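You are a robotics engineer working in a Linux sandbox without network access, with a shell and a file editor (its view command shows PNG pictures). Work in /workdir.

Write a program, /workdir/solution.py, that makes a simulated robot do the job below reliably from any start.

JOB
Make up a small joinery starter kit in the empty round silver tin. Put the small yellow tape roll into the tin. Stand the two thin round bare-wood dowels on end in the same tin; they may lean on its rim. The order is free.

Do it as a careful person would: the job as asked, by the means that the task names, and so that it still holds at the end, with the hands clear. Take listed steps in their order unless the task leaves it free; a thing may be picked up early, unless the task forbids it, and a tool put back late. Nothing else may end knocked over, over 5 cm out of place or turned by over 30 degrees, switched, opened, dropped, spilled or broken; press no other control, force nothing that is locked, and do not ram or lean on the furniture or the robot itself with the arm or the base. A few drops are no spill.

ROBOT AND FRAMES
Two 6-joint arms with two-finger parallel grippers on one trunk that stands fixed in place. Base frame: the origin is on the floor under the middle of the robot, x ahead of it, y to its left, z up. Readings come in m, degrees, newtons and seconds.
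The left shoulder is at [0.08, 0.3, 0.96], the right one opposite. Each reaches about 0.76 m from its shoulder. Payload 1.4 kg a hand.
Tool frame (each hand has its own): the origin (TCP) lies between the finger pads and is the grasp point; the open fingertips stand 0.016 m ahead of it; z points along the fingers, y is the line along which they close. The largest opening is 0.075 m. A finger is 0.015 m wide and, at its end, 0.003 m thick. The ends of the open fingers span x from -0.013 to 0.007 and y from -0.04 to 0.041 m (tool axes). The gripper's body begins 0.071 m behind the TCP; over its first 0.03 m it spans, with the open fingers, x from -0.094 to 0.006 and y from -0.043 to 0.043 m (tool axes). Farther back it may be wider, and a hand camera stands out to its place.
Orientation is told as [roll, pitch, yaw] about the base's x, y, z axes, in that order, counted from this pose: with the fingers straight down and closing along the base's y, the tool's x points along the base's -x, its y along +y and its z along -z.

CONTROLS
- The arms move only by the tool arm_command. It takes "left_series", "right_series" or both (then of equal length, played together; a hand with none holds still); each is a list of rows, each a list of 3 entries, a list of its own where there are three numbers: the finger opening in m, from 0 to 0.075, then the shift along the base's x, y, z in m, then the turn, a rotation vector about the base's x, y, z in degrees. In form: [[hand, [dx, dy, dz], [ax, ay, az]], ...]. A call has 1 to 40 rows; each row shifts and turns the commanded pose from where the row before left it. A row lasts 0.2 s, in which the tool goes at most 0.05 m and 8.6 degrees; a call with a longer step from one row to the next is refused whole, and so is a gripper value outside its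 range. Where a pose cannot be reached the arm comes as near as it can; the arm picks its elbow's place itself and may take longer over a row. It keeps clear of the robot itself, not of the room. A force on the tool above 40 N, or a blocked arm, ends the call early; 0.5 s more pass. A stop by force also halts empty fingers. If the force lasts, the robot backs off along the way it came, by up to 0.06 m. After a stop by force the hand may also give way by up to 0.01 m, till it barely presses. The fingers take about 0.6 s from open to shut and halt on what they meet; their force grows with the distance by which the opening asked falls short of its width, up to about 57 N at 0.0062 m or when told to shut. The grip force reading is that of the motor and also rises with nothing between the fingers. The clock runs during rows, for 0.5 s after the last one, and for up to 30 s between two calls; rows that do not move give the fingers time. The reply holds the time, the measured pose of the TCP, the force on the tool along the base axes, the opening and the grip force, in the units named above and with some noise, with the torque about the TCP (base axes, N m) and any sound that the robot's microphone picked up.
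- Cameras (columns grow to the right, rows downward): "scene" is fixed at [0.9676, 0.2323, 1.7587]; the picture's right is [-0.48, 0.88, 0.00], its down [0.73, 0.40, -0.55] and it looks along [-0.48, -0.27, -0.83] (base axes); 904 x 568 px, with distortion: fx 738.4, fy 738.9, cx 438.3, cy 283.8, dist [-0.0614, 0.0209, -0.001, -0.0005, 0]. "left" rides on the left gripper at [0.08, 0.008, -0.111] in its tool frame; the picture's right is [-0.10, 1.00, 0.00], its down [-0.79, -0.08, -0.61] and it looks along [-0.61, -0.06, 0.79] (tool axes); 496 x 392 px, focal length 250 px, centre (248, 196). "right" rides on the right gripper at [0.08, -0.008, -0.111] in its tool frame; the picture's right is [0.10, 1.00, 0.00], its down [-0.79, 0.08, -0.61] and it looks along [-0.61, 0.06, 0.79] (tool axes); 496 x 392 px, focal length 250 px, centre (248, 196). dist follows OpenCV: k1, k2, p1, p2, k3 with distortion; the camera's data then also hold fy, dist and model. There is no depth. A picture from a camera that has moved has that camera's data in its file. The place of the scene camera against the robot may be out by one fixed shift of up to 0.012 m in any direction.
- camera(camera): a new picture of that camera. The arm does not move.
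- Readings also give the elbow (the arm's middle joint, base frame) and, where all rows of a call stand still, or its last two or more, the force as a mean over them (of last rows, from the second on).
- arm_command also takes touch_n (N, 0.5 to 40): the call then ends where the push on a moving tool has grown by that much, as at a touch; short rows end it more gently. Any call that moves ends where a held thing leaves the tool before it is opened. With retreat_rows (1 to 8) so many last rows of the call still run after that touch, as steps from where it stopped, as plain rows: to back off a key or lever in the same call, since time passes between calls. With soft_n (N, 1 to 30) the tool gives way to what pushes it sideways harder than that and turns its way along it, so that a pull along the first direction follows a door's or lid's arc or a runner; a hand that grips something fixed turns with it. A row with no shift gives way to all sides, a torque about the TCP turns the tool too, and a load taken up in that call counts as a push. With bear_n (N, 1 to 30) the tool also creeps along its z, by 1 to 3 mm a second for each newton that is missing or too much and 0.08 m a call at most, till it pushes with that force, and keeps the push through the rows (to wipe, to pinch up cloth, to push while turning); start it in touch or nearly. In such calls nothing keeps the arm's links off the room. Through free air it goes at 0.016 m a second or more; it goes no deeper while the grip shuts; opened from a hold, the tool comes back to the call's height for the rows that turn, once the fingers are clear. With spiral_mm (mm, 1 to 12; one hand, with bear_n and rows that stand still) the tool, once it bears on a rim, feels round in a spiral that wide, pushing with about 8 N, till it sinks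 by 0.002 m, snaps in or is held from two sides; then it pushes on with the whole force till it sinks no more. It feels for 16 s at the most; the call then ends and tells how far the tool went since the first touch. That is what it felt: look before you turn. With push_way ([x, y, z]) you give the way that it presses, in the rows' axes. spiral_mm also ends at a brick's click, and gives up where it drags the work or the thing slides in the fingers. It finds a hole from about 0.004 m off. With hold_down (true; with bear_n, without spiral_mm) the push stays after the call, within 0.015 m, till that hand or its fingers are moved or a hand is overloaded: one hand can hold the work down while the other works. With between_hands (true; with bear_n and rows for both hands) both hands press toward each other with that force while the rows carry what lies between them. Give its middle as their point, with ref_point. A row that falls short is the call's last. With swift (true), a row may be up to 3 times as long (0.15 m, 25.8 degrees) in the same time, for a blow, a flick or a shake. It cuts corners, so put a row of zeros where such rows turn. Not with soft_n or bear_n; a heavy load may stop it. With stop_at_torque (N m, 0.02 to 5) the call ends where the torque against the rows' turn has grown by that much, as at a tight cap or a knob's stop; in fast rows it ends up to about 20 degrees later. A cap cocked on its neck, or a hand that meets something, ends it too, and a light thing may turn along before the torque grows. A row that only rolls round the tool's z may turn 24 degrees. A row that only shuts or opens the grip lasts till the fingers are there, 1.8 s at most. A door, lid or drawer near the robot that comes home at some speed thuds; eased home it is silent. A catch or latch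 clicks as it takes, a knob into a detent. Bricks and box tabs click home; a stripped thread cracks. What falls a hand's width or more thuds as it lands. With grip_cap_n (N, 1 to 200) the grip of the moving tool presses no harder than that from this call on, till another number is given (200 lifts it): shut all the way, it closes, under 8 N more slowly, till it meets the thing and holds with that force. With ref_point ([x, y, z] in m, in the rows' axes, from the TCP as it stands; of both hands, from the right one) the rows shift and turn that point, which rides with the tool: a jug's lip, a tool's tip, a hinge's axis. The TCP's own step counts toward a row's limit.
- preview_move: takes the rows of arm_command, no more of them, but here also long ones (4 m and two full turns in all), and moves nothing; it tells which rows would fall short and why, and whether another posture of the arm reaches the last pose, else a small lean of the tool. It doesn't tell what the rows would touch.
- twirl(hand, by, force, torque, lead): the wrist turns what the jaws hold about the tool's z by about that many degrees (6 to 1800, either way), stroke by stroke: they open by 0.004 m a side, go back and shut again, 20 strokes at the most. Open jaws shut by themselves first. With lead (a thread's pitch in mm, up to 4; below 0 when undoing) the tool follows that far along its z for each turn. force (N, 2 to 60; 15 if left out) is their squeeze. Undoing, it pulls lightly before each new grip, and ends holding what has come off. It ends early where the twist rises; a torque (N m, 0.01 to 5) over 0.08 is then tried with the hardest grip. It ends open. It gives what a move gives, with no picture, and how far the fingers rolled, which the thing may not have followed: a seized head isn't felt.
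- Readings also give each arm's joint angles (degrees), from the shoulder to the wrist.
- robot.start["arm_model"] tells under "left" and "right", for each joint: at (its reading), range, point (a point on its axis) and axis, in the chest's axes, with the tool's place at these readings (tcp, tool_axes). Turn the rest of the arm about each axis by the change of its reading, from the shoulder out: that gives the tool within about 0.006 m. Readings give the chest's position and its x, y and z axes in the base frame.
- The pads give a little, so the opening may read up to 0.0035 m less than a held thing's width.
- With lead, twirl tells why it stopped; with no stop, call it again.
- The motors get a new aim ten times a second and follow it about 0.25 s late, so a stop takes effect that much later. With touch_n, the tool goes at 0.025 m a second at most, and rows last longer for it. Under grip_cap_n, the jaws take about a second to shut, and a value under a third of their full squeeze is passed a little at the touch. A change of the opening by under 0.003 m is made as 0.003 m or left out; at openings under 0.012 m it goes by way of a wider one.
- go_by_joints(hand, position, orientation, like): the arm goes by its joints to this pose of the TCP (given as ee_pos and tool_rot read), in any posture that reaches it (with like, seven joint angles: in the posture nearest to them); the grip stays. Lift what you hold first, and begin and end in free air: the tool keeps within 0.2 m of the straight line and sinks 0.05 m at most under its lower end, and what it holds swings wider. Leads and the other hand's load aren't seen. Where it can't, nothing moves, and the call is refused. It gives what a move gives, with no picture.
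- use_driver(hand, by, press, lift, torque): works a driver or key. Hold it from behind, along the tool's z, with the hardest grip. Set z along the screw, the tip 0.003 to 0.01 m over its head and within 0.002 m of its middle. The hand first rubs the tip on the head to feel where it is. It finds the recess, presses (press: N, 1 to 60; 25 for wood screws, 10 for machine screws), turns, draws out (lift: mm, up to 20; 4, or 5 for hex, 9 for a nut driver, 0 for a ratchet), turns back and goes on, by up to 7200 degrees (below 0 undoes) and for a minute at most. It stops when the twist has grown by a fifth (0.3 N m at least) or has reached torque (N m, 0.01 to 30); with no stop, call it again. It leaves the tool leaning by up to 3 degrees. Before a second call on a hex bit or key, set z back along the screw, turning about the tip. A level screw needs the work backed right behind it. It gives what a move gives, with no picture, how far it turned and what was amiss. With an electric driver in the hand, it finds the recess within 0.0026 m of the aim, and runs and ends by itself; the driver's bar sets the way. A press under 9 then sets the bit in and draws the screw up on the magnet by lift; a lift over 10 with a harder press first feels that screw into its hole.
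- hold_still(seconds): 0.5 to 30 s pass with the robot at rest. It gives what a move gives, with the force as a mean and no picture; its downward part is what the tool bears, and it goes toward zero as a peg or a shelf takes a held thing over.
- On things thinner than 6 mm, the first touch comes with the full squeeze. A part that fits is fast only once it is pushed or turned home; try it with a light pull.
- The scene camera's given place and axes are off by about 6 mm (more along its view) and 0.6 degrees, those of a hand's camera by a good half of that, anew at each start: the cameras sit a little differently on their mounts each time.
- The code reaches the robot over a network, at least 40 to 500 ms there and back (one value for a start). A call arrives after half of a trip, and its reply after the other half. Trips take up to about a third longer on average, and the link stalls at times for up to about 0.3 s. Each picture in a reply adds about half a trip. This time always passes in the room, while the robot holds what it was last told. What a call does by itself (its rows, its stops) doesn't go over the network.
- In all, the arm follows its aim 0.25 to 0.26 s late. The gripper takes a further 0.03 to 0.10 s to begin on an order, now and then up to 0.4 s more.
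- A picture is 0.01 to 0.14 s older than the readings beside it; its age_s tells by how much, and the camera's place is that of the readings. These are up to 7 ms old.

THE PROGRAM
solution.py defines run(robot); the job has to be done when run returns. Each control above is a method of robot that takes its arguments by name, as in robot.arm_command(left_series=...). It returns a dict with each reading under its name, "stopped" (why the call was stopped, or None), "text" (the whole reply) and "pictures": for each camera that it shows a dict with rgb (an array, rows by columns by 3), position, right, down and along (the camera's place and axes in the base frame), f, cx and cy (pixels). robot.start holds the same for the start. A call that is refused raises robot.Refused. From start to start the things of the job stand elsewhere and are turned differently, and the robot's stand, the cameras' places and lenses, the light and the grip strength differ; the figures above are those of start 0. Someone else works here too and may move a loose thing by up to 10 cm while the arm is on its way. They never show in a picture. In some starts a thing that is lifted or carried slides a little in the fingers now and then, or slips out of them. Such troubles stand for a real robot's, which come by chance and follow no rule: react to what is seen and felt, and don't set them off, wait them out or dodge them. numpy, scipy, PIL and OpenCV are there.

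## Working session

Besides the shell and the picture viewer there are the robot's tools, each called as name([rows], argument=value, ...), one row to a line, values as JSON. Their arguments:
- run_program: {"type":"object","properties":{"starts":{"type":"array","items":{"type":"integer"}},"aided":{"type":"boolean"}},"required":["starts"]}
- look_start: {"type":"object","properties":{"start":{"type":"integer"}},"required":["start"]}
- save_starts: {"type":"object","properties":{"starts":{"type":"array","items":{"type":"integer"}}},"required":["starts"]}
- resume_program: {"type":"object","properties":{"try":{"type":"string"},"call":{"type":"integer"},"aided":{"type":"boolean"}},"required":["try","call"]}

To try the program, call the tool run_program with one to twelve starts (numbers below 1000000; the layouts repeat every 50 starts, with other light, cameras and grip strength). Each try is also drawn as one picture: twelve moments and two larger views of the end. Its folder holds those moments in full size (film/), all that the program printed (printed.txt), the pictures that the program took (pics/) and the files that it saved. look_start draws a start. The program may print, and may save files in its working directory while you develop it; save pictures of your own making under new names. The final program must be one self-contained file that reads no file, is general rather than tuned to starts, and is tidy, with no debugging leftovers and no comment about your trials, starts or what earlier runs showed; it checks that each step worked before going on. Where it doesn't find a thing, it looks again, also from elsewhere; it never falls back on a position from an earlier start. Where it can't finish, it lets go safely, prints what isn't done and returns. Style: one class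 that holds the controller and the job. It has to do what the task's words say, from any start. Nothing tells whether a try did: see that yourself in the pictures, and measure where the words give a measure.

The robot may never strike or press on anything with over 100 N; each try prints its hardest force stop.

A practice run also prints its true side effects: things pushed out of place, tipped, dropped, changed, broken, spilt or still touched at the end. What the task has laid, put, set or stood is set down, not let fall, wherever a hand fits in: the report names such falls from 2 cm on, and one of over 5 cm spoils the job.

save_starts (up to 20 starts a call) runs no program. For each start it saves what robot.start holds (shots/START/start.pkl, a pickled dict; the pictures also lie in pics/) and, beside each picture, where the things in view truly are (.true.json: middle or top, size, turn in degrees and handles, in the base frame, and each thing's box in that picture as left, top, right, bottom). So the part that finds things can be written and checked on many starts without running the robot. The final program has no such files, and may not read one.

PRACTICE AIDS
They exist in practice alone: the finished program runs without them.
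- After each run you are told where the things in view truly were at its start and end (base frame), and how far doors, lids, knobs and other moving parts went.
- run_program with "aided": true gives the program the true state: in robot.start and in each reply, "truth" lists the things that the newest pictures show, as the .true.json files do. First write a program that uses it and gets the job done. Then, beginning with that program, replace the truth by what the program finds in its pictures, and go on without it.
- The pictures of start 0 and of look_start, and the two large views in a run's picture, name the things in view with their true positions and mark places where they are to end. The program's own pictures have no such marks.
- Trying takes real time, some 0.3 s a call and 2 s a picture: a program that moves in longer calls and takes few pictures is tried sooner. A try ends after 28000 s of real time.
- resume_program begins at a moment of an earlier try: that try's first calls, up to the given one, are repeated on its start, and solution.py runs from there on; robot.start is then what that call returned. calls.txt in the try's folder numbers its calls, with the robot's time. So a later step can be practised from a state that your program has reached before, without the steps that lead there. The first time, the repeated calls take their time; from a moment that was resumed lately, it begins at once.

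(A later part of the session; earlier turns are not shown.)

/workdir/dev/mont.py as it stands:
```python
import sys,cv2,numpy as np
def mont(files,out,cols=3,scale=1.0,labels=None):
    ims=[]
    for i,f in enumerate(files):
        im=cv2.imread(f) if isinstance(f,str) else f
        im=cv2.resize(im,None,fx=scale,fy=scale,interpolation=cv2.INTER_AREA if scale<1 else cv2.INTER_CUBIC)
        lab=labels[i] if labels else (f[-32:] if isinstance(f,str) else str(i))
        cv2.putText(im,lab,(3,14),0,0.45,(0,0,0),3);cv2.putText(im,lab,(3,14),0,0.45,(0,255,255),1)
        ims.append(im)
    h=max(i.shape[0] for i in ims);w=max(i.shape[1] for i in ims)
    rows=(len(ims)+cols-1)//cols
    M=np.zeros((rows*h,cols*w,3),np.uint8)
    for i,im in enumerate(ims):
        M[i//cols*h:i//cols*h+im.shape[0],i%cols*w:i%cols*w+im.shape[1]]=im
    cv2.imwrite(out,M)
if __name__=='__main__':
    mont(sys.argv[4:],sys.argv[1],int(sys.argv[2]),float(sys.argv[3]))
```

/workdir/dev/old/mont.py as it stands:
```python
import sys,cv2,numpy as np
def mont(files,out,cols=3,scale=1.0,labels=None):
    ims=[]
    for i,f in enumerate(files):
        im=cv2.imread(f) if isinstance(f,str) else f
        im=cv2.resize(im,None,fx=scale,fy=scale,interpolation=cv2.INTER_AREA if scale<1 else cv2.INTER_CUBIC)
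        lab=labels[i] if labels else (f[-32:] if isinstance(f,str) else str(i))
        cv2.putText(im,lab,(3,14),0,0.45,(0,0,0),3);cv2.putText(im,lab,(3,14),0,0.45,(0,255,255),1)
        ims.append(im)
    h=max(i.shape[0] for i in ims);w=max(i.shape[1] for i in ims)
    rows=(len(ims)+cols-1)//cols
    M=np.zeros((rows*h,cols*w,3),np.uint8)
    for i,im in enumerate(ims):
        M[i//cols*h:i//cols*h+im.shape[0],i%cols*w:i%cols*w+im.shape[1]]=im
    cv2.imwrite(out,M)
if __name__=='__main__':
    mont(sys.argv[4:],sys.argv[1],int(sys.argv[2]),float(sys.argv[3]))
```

```bash
cd /workdir/dev; cat ../runs/025_*/printed.txt; grep -il "left the tool\|thud" ../runs/025_*/calls.txt; head -5 ../runs/025_start35/calls.txt | cut -c1-250; cat > ends.py <<'E'
import glob,cv2,sys,json,numpy as np
from mont import mont
ims=[]
for r in sorted(glob.glob('../runs/%s_*'%sys.argv[1])):
    fs=sorted(f for f in glob.glob(r+'/pics/*.png') if 'scene' not in f)
    im=cv2.imread(fs[-3]);ims.append(cv2.resize(im[20:330,90:400],(310,310)))
mont(ims,'m.png',5,1)
E
python3 ends.py 025
```

```text
1 2.3 s arm_command
2 4.3 s arm_command
3 9.5 s arm_command
4 11.9 s arm_command
5 14.0 s arm_command
```

View /workdir/dev/m.png

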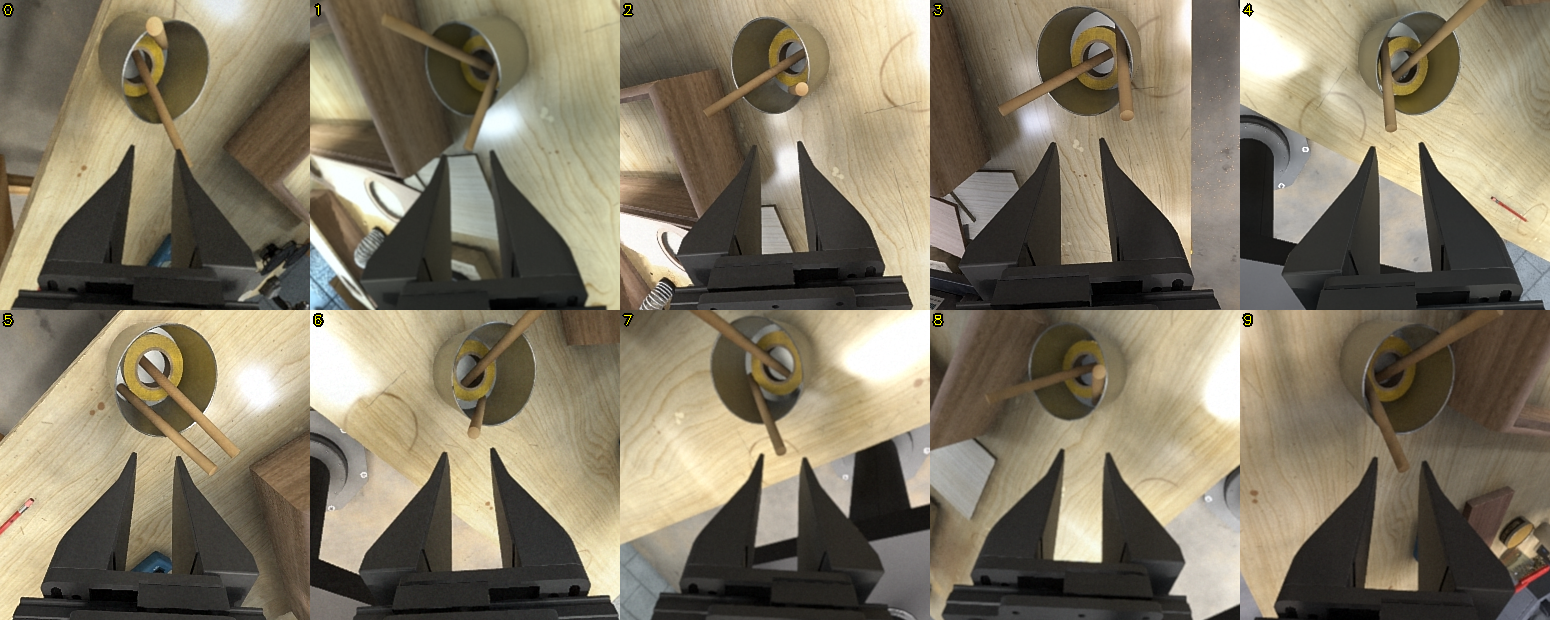

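View /workdir/runs/025_start35/film.png

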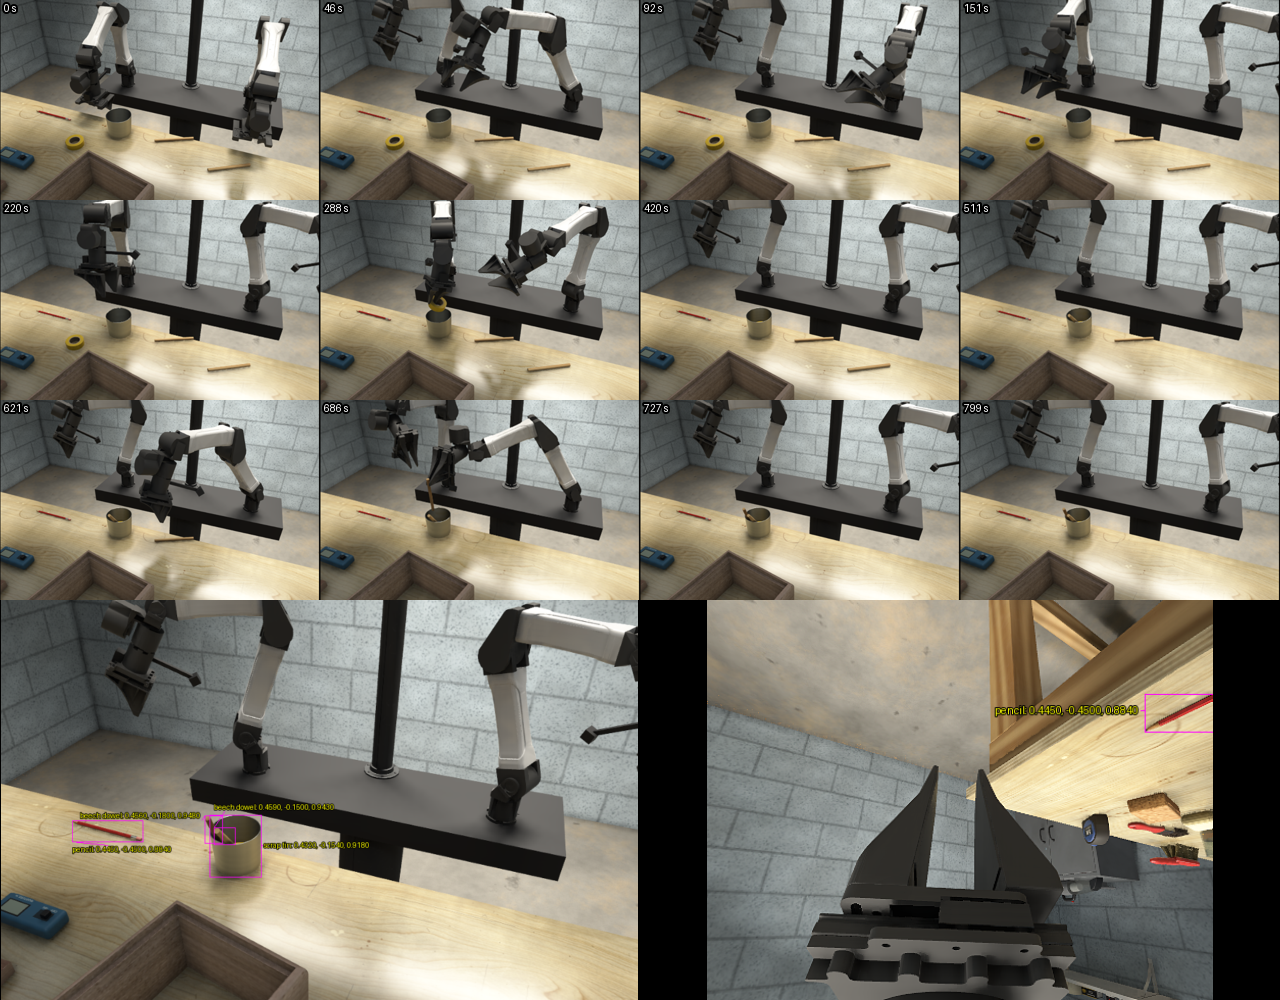

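run_program(starts=[40,41,42,43,44,45,46,47,48,49])

```text
start 40: the program ran to its end; ended at 829 s after 293 calls; force stops 0; side effects: none; picture: runs/026_start40/film.png
truly, at the start (base frame, m): insulating tape middle [0.52, -0.225, 0.889], turned 21.0 degrees; scrap tin middle [0.446, 0.048, 0.918], turned -15.0 degrees; beech dowel middle [0.479, 0.347, 0.885], turned -4.0 degrees; beech dowel middle [0.484, 0.155, 0.885], turned -168.0 degrees; pencil middle [0.445, -0.35, 0.884], turned -90.0 degrees; moisture meter middle [0.695, -0.306, 0.893], turned -90.0 degrees; meter switch middle [0.695, -0.259, 0.91], slid to 0.0 (shut 0.0, open 0.012); blast gate middle [0.419, 0.63, 0.64], slid to 0.0 (shut 0.0, open 0.07)
truly, at the end (base frame, m): insulating tape middle [0.444, 0.049, 0.893], turned 84.0 degrees; scrap tin middle [0.446, 0.045, 0.918], turned -15.0 degrees; beech dowel middle [0.468, 0.063, 0.944], turned 31.0 degrees; beech dowel middle [0.475, 0.027, 0.947], turned -152.0 degrees; pencil middle [0.445, -0.35, 0.884], turned -90.0 degrees
truly, parts that move: meter switch slides from 0 (shut) to 12 (open) mm: 0 at the start, 0 to 0 on the way, 0 at the end; blast gate slides from 0 (shut) to 70 (open) mm: 0 at the start, 0 to 0 on the way, 0 at the end; sanding disc turns from 0 (shut) to 360 (open) degrees: 0 at the start, 0 to 0 on the way, 0 at the end

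start 41: the program ran to its end; ended at 794 s after 301 calls; force stops 0; side effects: none; picture: runs/026_start41/film.png
truly, at the start (base frame, m): insulating tape middle [0.518, -0.23, 0.889], turned -15.0 degrees; scrap tin middle [0.556, -0.098, 0.918], turned 14.0 degrees; beech dowel middle [0.522, 0.325, 0.885], turned -168.0 degrees; beech dowel middle [0.512, 0.104, 0.885], turned -177.0 degrees; pencil middle [0.445, -0.4, 0.884], turned -90.0 degrees; blast gate middle [0.419, 0.58, 0.64], slid to 0.0 (shut 0.0, open 0.07); meter switch middle [0.695, -0.309, 0.91], slid to 0.0 (shut 0.0, open 0.012); moisture meter middle [0.695, -0.356, 0.893], turned -90.0 degrees
truly, at the end (base frame, m): insulating tape middle [0.556, -0.099, 0.893], turned 56.0 degrees; scrap tin middle [0.556, -0.098, 0.918], turned 14.0 degrees; beech dowel middle [0.584, -0.091, 0.944], turned -178.0 degrees; beech dowel middle [0.528, -0.092, 0.944], turned 158.0 degrees; pencil middle [0.445, -0.4, 0.884], turned -90.0 degrees
truly, parts that move: blast gate slides from 0 (shut) to 70 (open) mm: 0 at the start, 0 to 0 on the way, 0 at the end; meter switch slides from 0 (shut) to 12 (open) mm: 0 at the start, 0 to 0 on the way, 0 at the end; sanding disc turns from 0 (shut) to 360 (open) degrees: 0 at the start, 0 to 0 on the way, 0 at the end; fence lock turns from 0 (shut) to 90 (open) degrees: 0 at the start, 0 to 0 on the way, 0 at the end; sander fence slides from 0 (shut) to 60 (open) mm: 0 at the start, 0 to 0 on the way, 0 at the end

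start 42: the program ran to its end; ended at 789 s after 263 calls; force stops 0; side effects: none; picture: runs/026_start42/film.png
truly, at the start (base frame, m): insulating tape middle [0.457, -0.182, 0.889], turned -146.0 degrees; scrap tin middle [0.495, -0.011, 0.918], turned 136.0 degrees; beech dowel middle [0.432, 0.303, 0.885], turned 57.0 degrees; beech dowel middle [0.442, 0.134, 0.885], turned -23.0 degrees; pencil middle [0.395, -0.4, 0.884], turned -90.0 degrees; moisture meter middle [0.645, -0.356, 0.893], turned -90.0 degrees; blast gate middle [0.369, 0.58, 0.64], slid to 0.0 (shut 0.0, open 0.07)
truly, at the end (base frame, m): insulating tape middle [0.493, -0.01, 0.893], turned -76.0 degrees; scrap tin middle [0.496, -0.009, 0.918], turned 136.0 degrees; beech dowel middle [0.522, -0.005, 0.942], turned 10.0 degrees; beech dowel middle [0.491, 0.027, 0.951], turned -18.0 degrees; pencil middle [0.395, -0.4, 0.884], turned -90.0 degrees; blast gate middle [0.369, 0.58, 0.64], slid to 0.0 (shut 0.0, open 0.07)
truly, parts that move: blast gate slides from 0 (shut) to 70 (open) mm: 0 at the start, 0 to 0 on the way, 0 at the end; sanding disc turns from 0 (shut) to 360 (open) degrees: 0 at the start, 0 to 0 on the way, 0 at the end; meter switch slides from 0 (shut) to 12 (open) mm: 0 at the start, 0 to 0 on the way, 0 at the end

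start 43: the program ran to its end; ended at 771 s after 263 calls; force stops 0; side effects: none; picture: runs/026_start43/film.png
truly, at the start (base frame, m): insulating tape middle [0.592, -0.302, 0.889], turned -105.0 degrees; scrap tin middle [0.563, -0.083, 0.918], turned -95.0 degrees; beech dowel middle [0.529, 0.278, 0.885], turned -166.0 degrees; beech dowel middle [0.493, 0.093, 0.885], turned -155.0 degrees; pencil middle [0.445, -0.4, 0.884], turned -90.0 degrees; blast gate middle [0.419, 0.58, 0.64], slid to 0.0 (shut 0.0, open 0.07); meter switch middle [0.695, -0.309, 0.91], slid to 0.0 (shut 0.0, open 0.012); moisture meter middle [0.695, -0.356, 0.893], turned -90.0 degrees
truly, at the end (base frame, m): insulating tape middle [0.564, -0.088, 0.893], turned 70.0 degrees; scrap tin middle [0.562, -0.083, 0.918], turned -95.0 degrees; beech dowel middle [0.578, -0.108, 0.946], turned 123.0 degrees; beech dowel middle [0.528, -0.095, 0.951], turned -97.0 degrees; pencil middle [0.445, -0.4, 0.884], turned -90.0 degrees
truly, parts that move: blast gate slides from 0 (shut) to 70 (open) mm: 0 at the start, 0 to 0 on the way, 0 at the end; meter switch slides from 0 (shut) to 12 (open) mm: 0 at the start, 0 to 0 on the way, 0 at the end; sanding disc turns from 0 (shut) to 360 (open) degrees: 0 at the start, 0 to 0 on the way, 0 at the end; fence lock turns from 0 (shut) to 90 (open) degrees: 0 at the start, 0 to 0 on the way, 0 at the end; sander fence slides from 0 (shut) to 60 (open) mm: 0 at the start, 0 to 0 on the way, 0 at the end

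start 44: the program ran to its end; ended at 949 s after 368 calls; force stops 0; side effects: none; picture: runs/026_start44/film.png
truly, at the start (base frame, m): insulating tape middle [0.505, -0.173, 0.889], turned -5.0 degrees; scrap tin middle [0.579, 0.106, 0.918], turned -98.0 degrees; beech dowel middle [0.525, 0.363, 0.885], turned -77.0 degrees; beech dowel middle [0.539, 0.203, 0.885], turned -20.0 degrees; pencil middle [0.445, -0.35, 0.884], turned -90.0 degrees; moisture meter middle [0.695, -0.306, 0.893], turned -90.0 degrees; meter switch middle [0.695, -0.259, 0.91], slid to 0.0 (shut 0.0, open 0.012); blast gate middle [0.419, 0.63, 0.64], slid to 0.0 (shut 0.0, open 0.07)
truly, at the end (base frame, m): insulating tape middle [0.58, 0.103, 0.893], turned 56.0 degrees; scrap tin middle [0.581, 0.107, 0.918], turned -102.0 degrees; beech dowel middle [0.582, 0.078, 0.945], turned -88.0 degrees; beech dowel middle [0.568, 0.139, 0.948], turned -7.0 degrees; pencil middle [0.445, -0.35, 0.884], turned -90.0 degrees
truly, parts that move: meter switch slides from 0 (shut) to 12 (open) mm: 0 at the start, 0 to 0 on the way, 0 at the end; blast gate slides from 0 (shut) to 70 (open) mm: 0 at the start, 0 to 0 on the way, 0 at the end; sanding disc turns from 0 (shut) to 360 (open) degrees: 0 at the start, 0 to 0 on the way, 0 at the end

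start 45: the program ran to its end; ended at 793 s after 297 calls; force stops 0; side effects: none; picture: runs/026_start45/film.png
truly, at the start (base frame, m): insulating tape middle [0.436, -0.228, 0.889], turned -8.0 degrees; scrap tin middle [0.5, -0.047, 0.918], turned 136.0 degrees; beech dowel middle [0.475, 0.256, 0.885], turned -71.0 degrees; beech dowel middle [0.605, 0.103, 0.885], turned 114.0 degrees; pencil middle [0.445, -0.4, 0.884], turned -90.0 degrees; blast gate middle [0.419, 0.58, 0.64], slid to 0.0 (shut 0.0, open 0.07); meter switch middle [0.695, -0.309, 0.91], slid to 0.0 (shut 0.0, open 0.012); moisture meter middle [0.695, -0.356, 0.893], turned -90.0 degrees
truly, at the end (base frame, m): insulating tape middle [0.501, -0.042, 0.893], turned 39.0 degrees; scrap tin middle [0.498, -0.047, 0.918], turned 137.0 degrees; beech dowel middle [0.525, -0.057, 0.944], turned -29.0 degrees; beech dowel middle [0.465, -0.05, 0.946], turned 128.0 degrees; pencil middle [0.445, -0.4, 0.884], turned -90.0 degrees
truly, parts that move: blast gate slides from 0 (shut) to 70 (open) mm: 0 at the start, 0 to 0 on the way, 0 at the end; meter switch slides from 0 (shut) to 12 (open) mm: 0 at the start, 0 to 0 on the way, 0 at the end; fence lock turns from 0 (shut) to 90 (open) degrees: 0 at the start, 0 to 0 on the way, 0 at the end; sander fence slides from 0 (shut) to 60 (open) mm: 0 at the start, 0 to 0 on the way, 0 at the end; sanding disc turns from 0 (shut) to 360 (open) degrees: 0 at the start, 0 to 0 on the way, 0 at the end

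start 46: the program ran to its end; ended at 1038 s after 380 calls; force stops 0; side effects: none; picture: runs/026_start46/film.png
truly, at the start (base frame, m): insulating tape middle [0.597, -0.252, 0.889], turned -33.0 degrees; scrap tin middle [0.536, -0.133, 0.918], turned 115.0 degrees; beech dowel middle [0.594, 0.156, 0.885], turned -131.0 degrees; beech dowel middle [0.661, -0.009, 0.885], turned -129.0 degrees; pencil middle [0.545, -0.5, 0.884], turned -90.0 degrees; blast gate middle [0.519, 0.48, 0.64], slid to 0.0 (shut 0.0, open 0.07); meter switch middle [0.795, -0.409, 0.91], slid to 0.0 (shut 0.0, open 0.012); moisture meter middle [0.795, -0.456, 0.893], turned -90.0 degrees
truly, at the end (base frame, m): scrap tin middle [0.533, -0.134, 0.918], turned 114.0 degrees; beech dowel middle [0.554, -0.112, 0.946], turned 56.0 degrees; beech dowel middle [0.501, -0.129, 0.944], turned 115.0 degrees; pencil middle [0.545, -0.5, 0.884], turned -90.0 degrees
truly, parts that move: blast gate slides from 0 (shut) to 70 (open) mm: 0 at the start, 0 to 0 on the way, 0 at the end; meter switch slides from 0 (shut) to 12 (open) mm: 0 at the start, 0 to 0 on the way, 0 at the end

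start 47: the program ran to its end; ended at 793 s after 291 calls; force stops 0; side effects: none; picture: runs/026_start47/film.png
truly, at the start (base frame, m): insulating tape middle [0.525, -0.117, 0.889], turned 32.0 degrees; scrap tin middle [0.471, 0.006, 0.918], turned -19.0 degrees; beech dowel middle [0.466, 0.233, 0.885], turned -148.0 degrees; beech dowel middle [0.461, 0.151, 0.885], turned 174.0 degrees; pencil middle [0.445, -0.4, 0.884], turned -90.0 degrees; blast gate middle [0.419, 0.58, 0.64], slid to 0.0 (shut 0.0, open 0.07)
truly, at the end (base frame, m): insulating tape middle [0.457, 0.012, 0.893], turned 135.0 degrees; scrap tin middle [0.455, 0.014, 0.918], turned -17.0 degrees; beech dowel middle [0.479, 0.029, 0.944], turned -149.0 degrees; beech dowel middle [0.442, 0.048, 0.951], turned 49.0 degrees; pencil middle [0.445, -0.4, 0.884], turned -90.0 degrees
truly, parts that move: blast gate slides from 0 (shut) to 70 (open) mm: 0 at the start, 0 to 0 on the way, 0 at the end; fence lock turns from 0 (shut) to 90 (open) degrees: 0 at the start, 0 to 0 on the way, 0 at the end; sanding disc turns from 0 (shut) to 360 (open) degrees: 0 at the start, 0 to 0 on the way, 0 at the end; sander fence slides from 0 (shut) to 60 (open) mm: 0 at the start, 0 to 0 on the way, 0 at the end; meter switch slides from 0 (shut) to 12 (open) mm: 0 at the start, 0 to 0 on the way, 0 at the end

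start 48: the program ran to its end; ended at 670 s after 261 calls; force stops 0; side effects: none; picture: runs/026_start48/film.png
truly, at the start (base frame, m): insulating tape middle [0.482, -0.322, 0.889], turned -81.0 degrees; scrap tin middle [0.424, -0.153, 0.918], turned -131.0 degrees; beech dowel middle [0.478, 0.249, 0.885], turned 12.0 degrees; beech dowel middle [0.519, 0.035, 0.885], turned 141.0 degrees; pencil middle [0.395, -0.45, 0.884], turned -90.0 degrees; meter switch middle [0.645, -0.359, 0.91], slid to 0.0 (shut 0.0, open 0.012); blast gate middle [0.369, 0.53, 0.64], slid to 0.0 (shut 0.0, open 0.07); moisture meter middle [0.645, -0.406, 0.893], turned -90.0 degrees
truly, at the end (base frame, m): insulating tape middle [0.423, -0.155, 0.893], turned -63.0 degrees; scrap tin middle [0.425, -0.153, 0.918], turned -131.0 degrees; beech dowel middle [0.417, -0.181, 0.944], turned -104.0 degrees; beech dowel middle [0.431, -0.117, 0.95], turned 142.0 degrees; pencil middle [0.395, -0.45, 0.884], turned -90.0 degrees
truly, parts that move: meter switch slides from 0 (shut) to 12 (open) mm: 0 at the start, 0 to 0 on the way, 0 at the end; blast gate slides from 0 (shut) to 70 (open) mm: 0 at the start, 0 to 0 on the way, 0 at the end; fence lock turns from 0 (shut) to 90 (open) degrees: 0 at the start, 0 to 0 on the way, 0 at the end; sander fence slides from 0 (shut) to 60 (open) mm: 0 at the start, 0 to 0 on the way, 0 at the end; sanding disc turns from 0 (shut) to 360 (open) degrees: 0 at the start, 0 to 0 on the way, 0 at the end; sander switch turns from -22 (shut) to 22 (open) degrees: -22 at the start, -22 to -22 on the way, -22 at the end

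start 49: the program ran to its end; ended at 892 s after 304 calls; force stops 0; side effects: none; picture: runs/026_start49/film.png
truly, at the start (base frame, m): insulating tape middle [0.441, -0.172, 0.889], turned 41.0 degrees; scrap tin middle [0.504, 0.017, 0.918], turned -18.0 degrees; beech dowel middle [0.5, 0.167, 0.885], turned 176.0 degrees; beech dowel middle [0.565, 0.122, 0.885], turned 12.0 degrees; pencil middle [0.445, -0.4, 0.884], turned -90.0 degrees; blast gate middle [0.419, 0.58, 0.64], slid to 0.0 (shut 0.0, open 0.07)
truly, at the end (base frame, m): insulating tape middle [0.505, 0.024, 0.893], turned 148.0 degrees; scrap tin middle [0.503, 0.016, 0.918], turned -18.0 degrees; beech dowel middle [0.482, 0.036, 0.945], turned 152.0 degrees; beech dowel middle [0.476, 0.022, 0.947], turned -77.0 degrees; pencil middle [0.445, -0.4, 0.884], turned -90.0 degrees
truly, parts that move: blast gate slides from 0 (shut) to 70 (open) mm: 0 at the start, 0 to 0 on the way, 0 at the end; sanding disc turns from 0 (shut) to 360 (open) degrees: 0 at the start, 0 to 0 on the way, 0 at the end; sander fence slides from 0 (shut) to 60 (open) mm: 0 at the start, 0 to 0 on the way, 0 at the end; sander switch turns from -22 (shut) to 22 (open) degrees: -22 at the start, -22 to -22 on the way, -22 at the end; meter switch slides from 0 (shut) to 12 (open) mm: 0 at the start, 0 to 0 on the way, 0 at the end
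```

```bash
cd /workdir/dev; cmp ../solution.py final_v2.py && cmp ../solution.py ../runs/026_start49/solution.py && cmp ../solution.py ../runs/025_start30/solution.py && echo "solution.py is the tested file"; echo "printed:"; cat ../runs/026_*/printed.txt; python3 ends.py 026; grep -n "open(\|pickle\|truth\|RESUME" ../solution.py; grep -c "^class " ../solution.py
```

```text
solution.py is the tested file
printed:
1
```

View /workdir/dev/m.png

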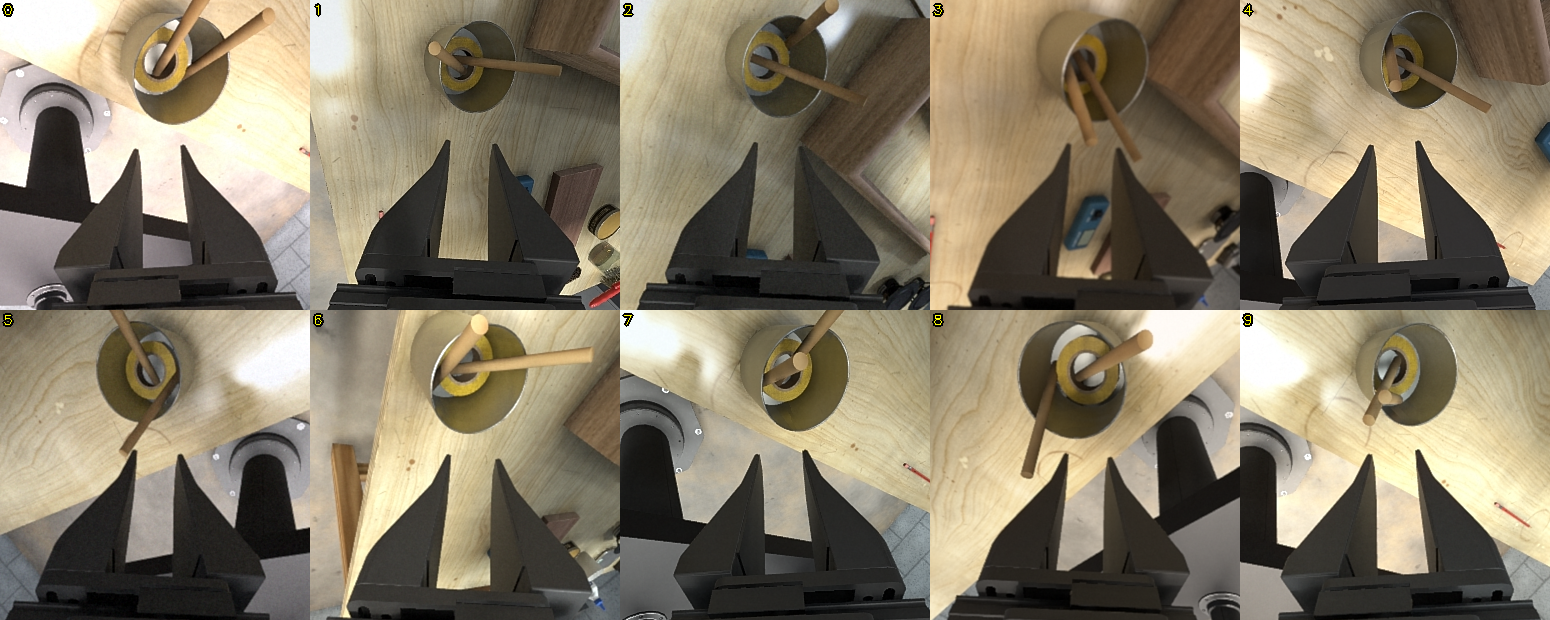

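View /workdir/runs/026_start47/film.png

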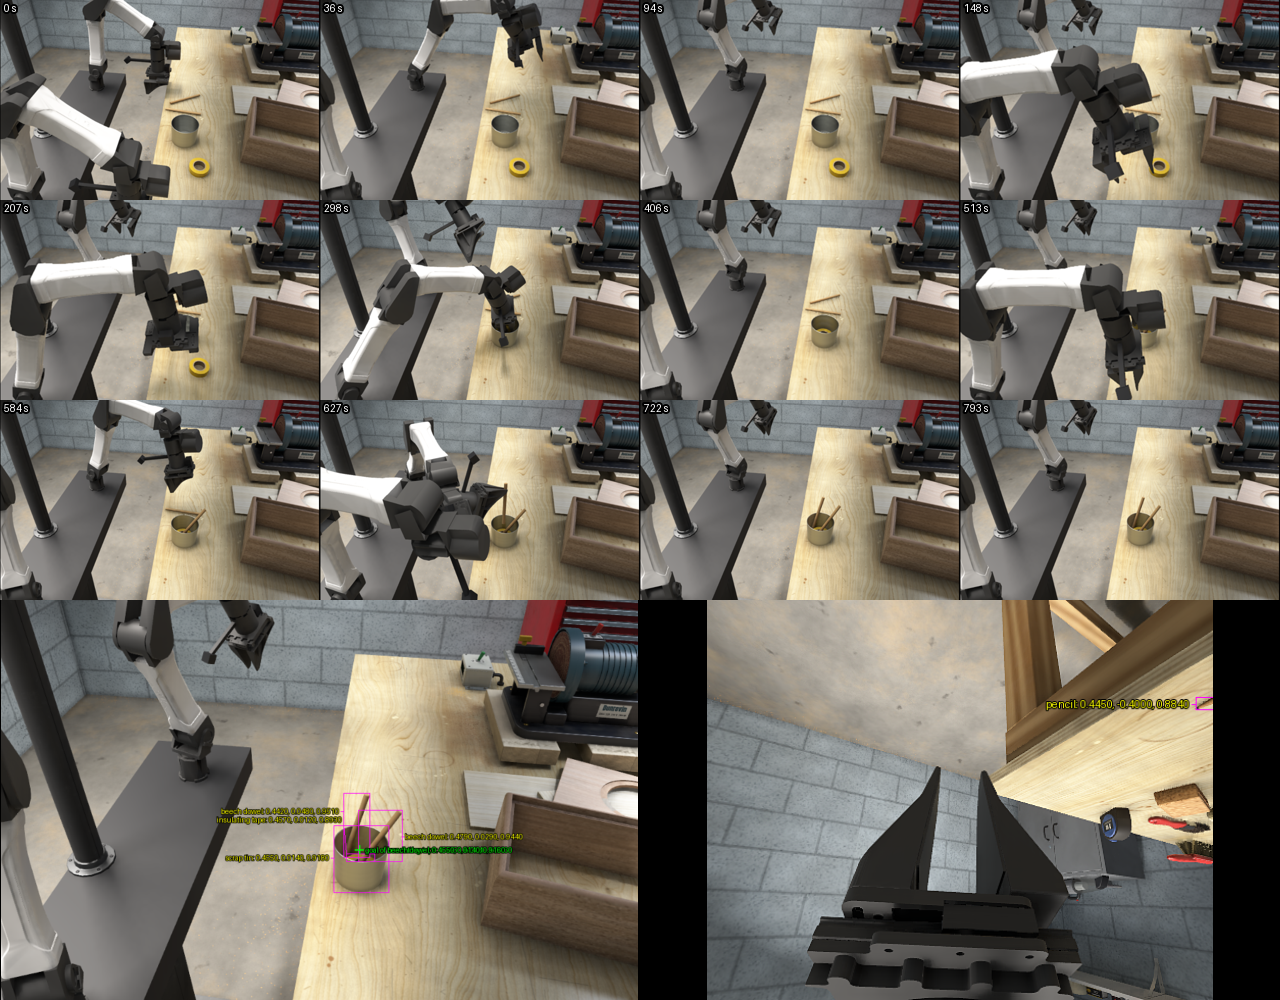

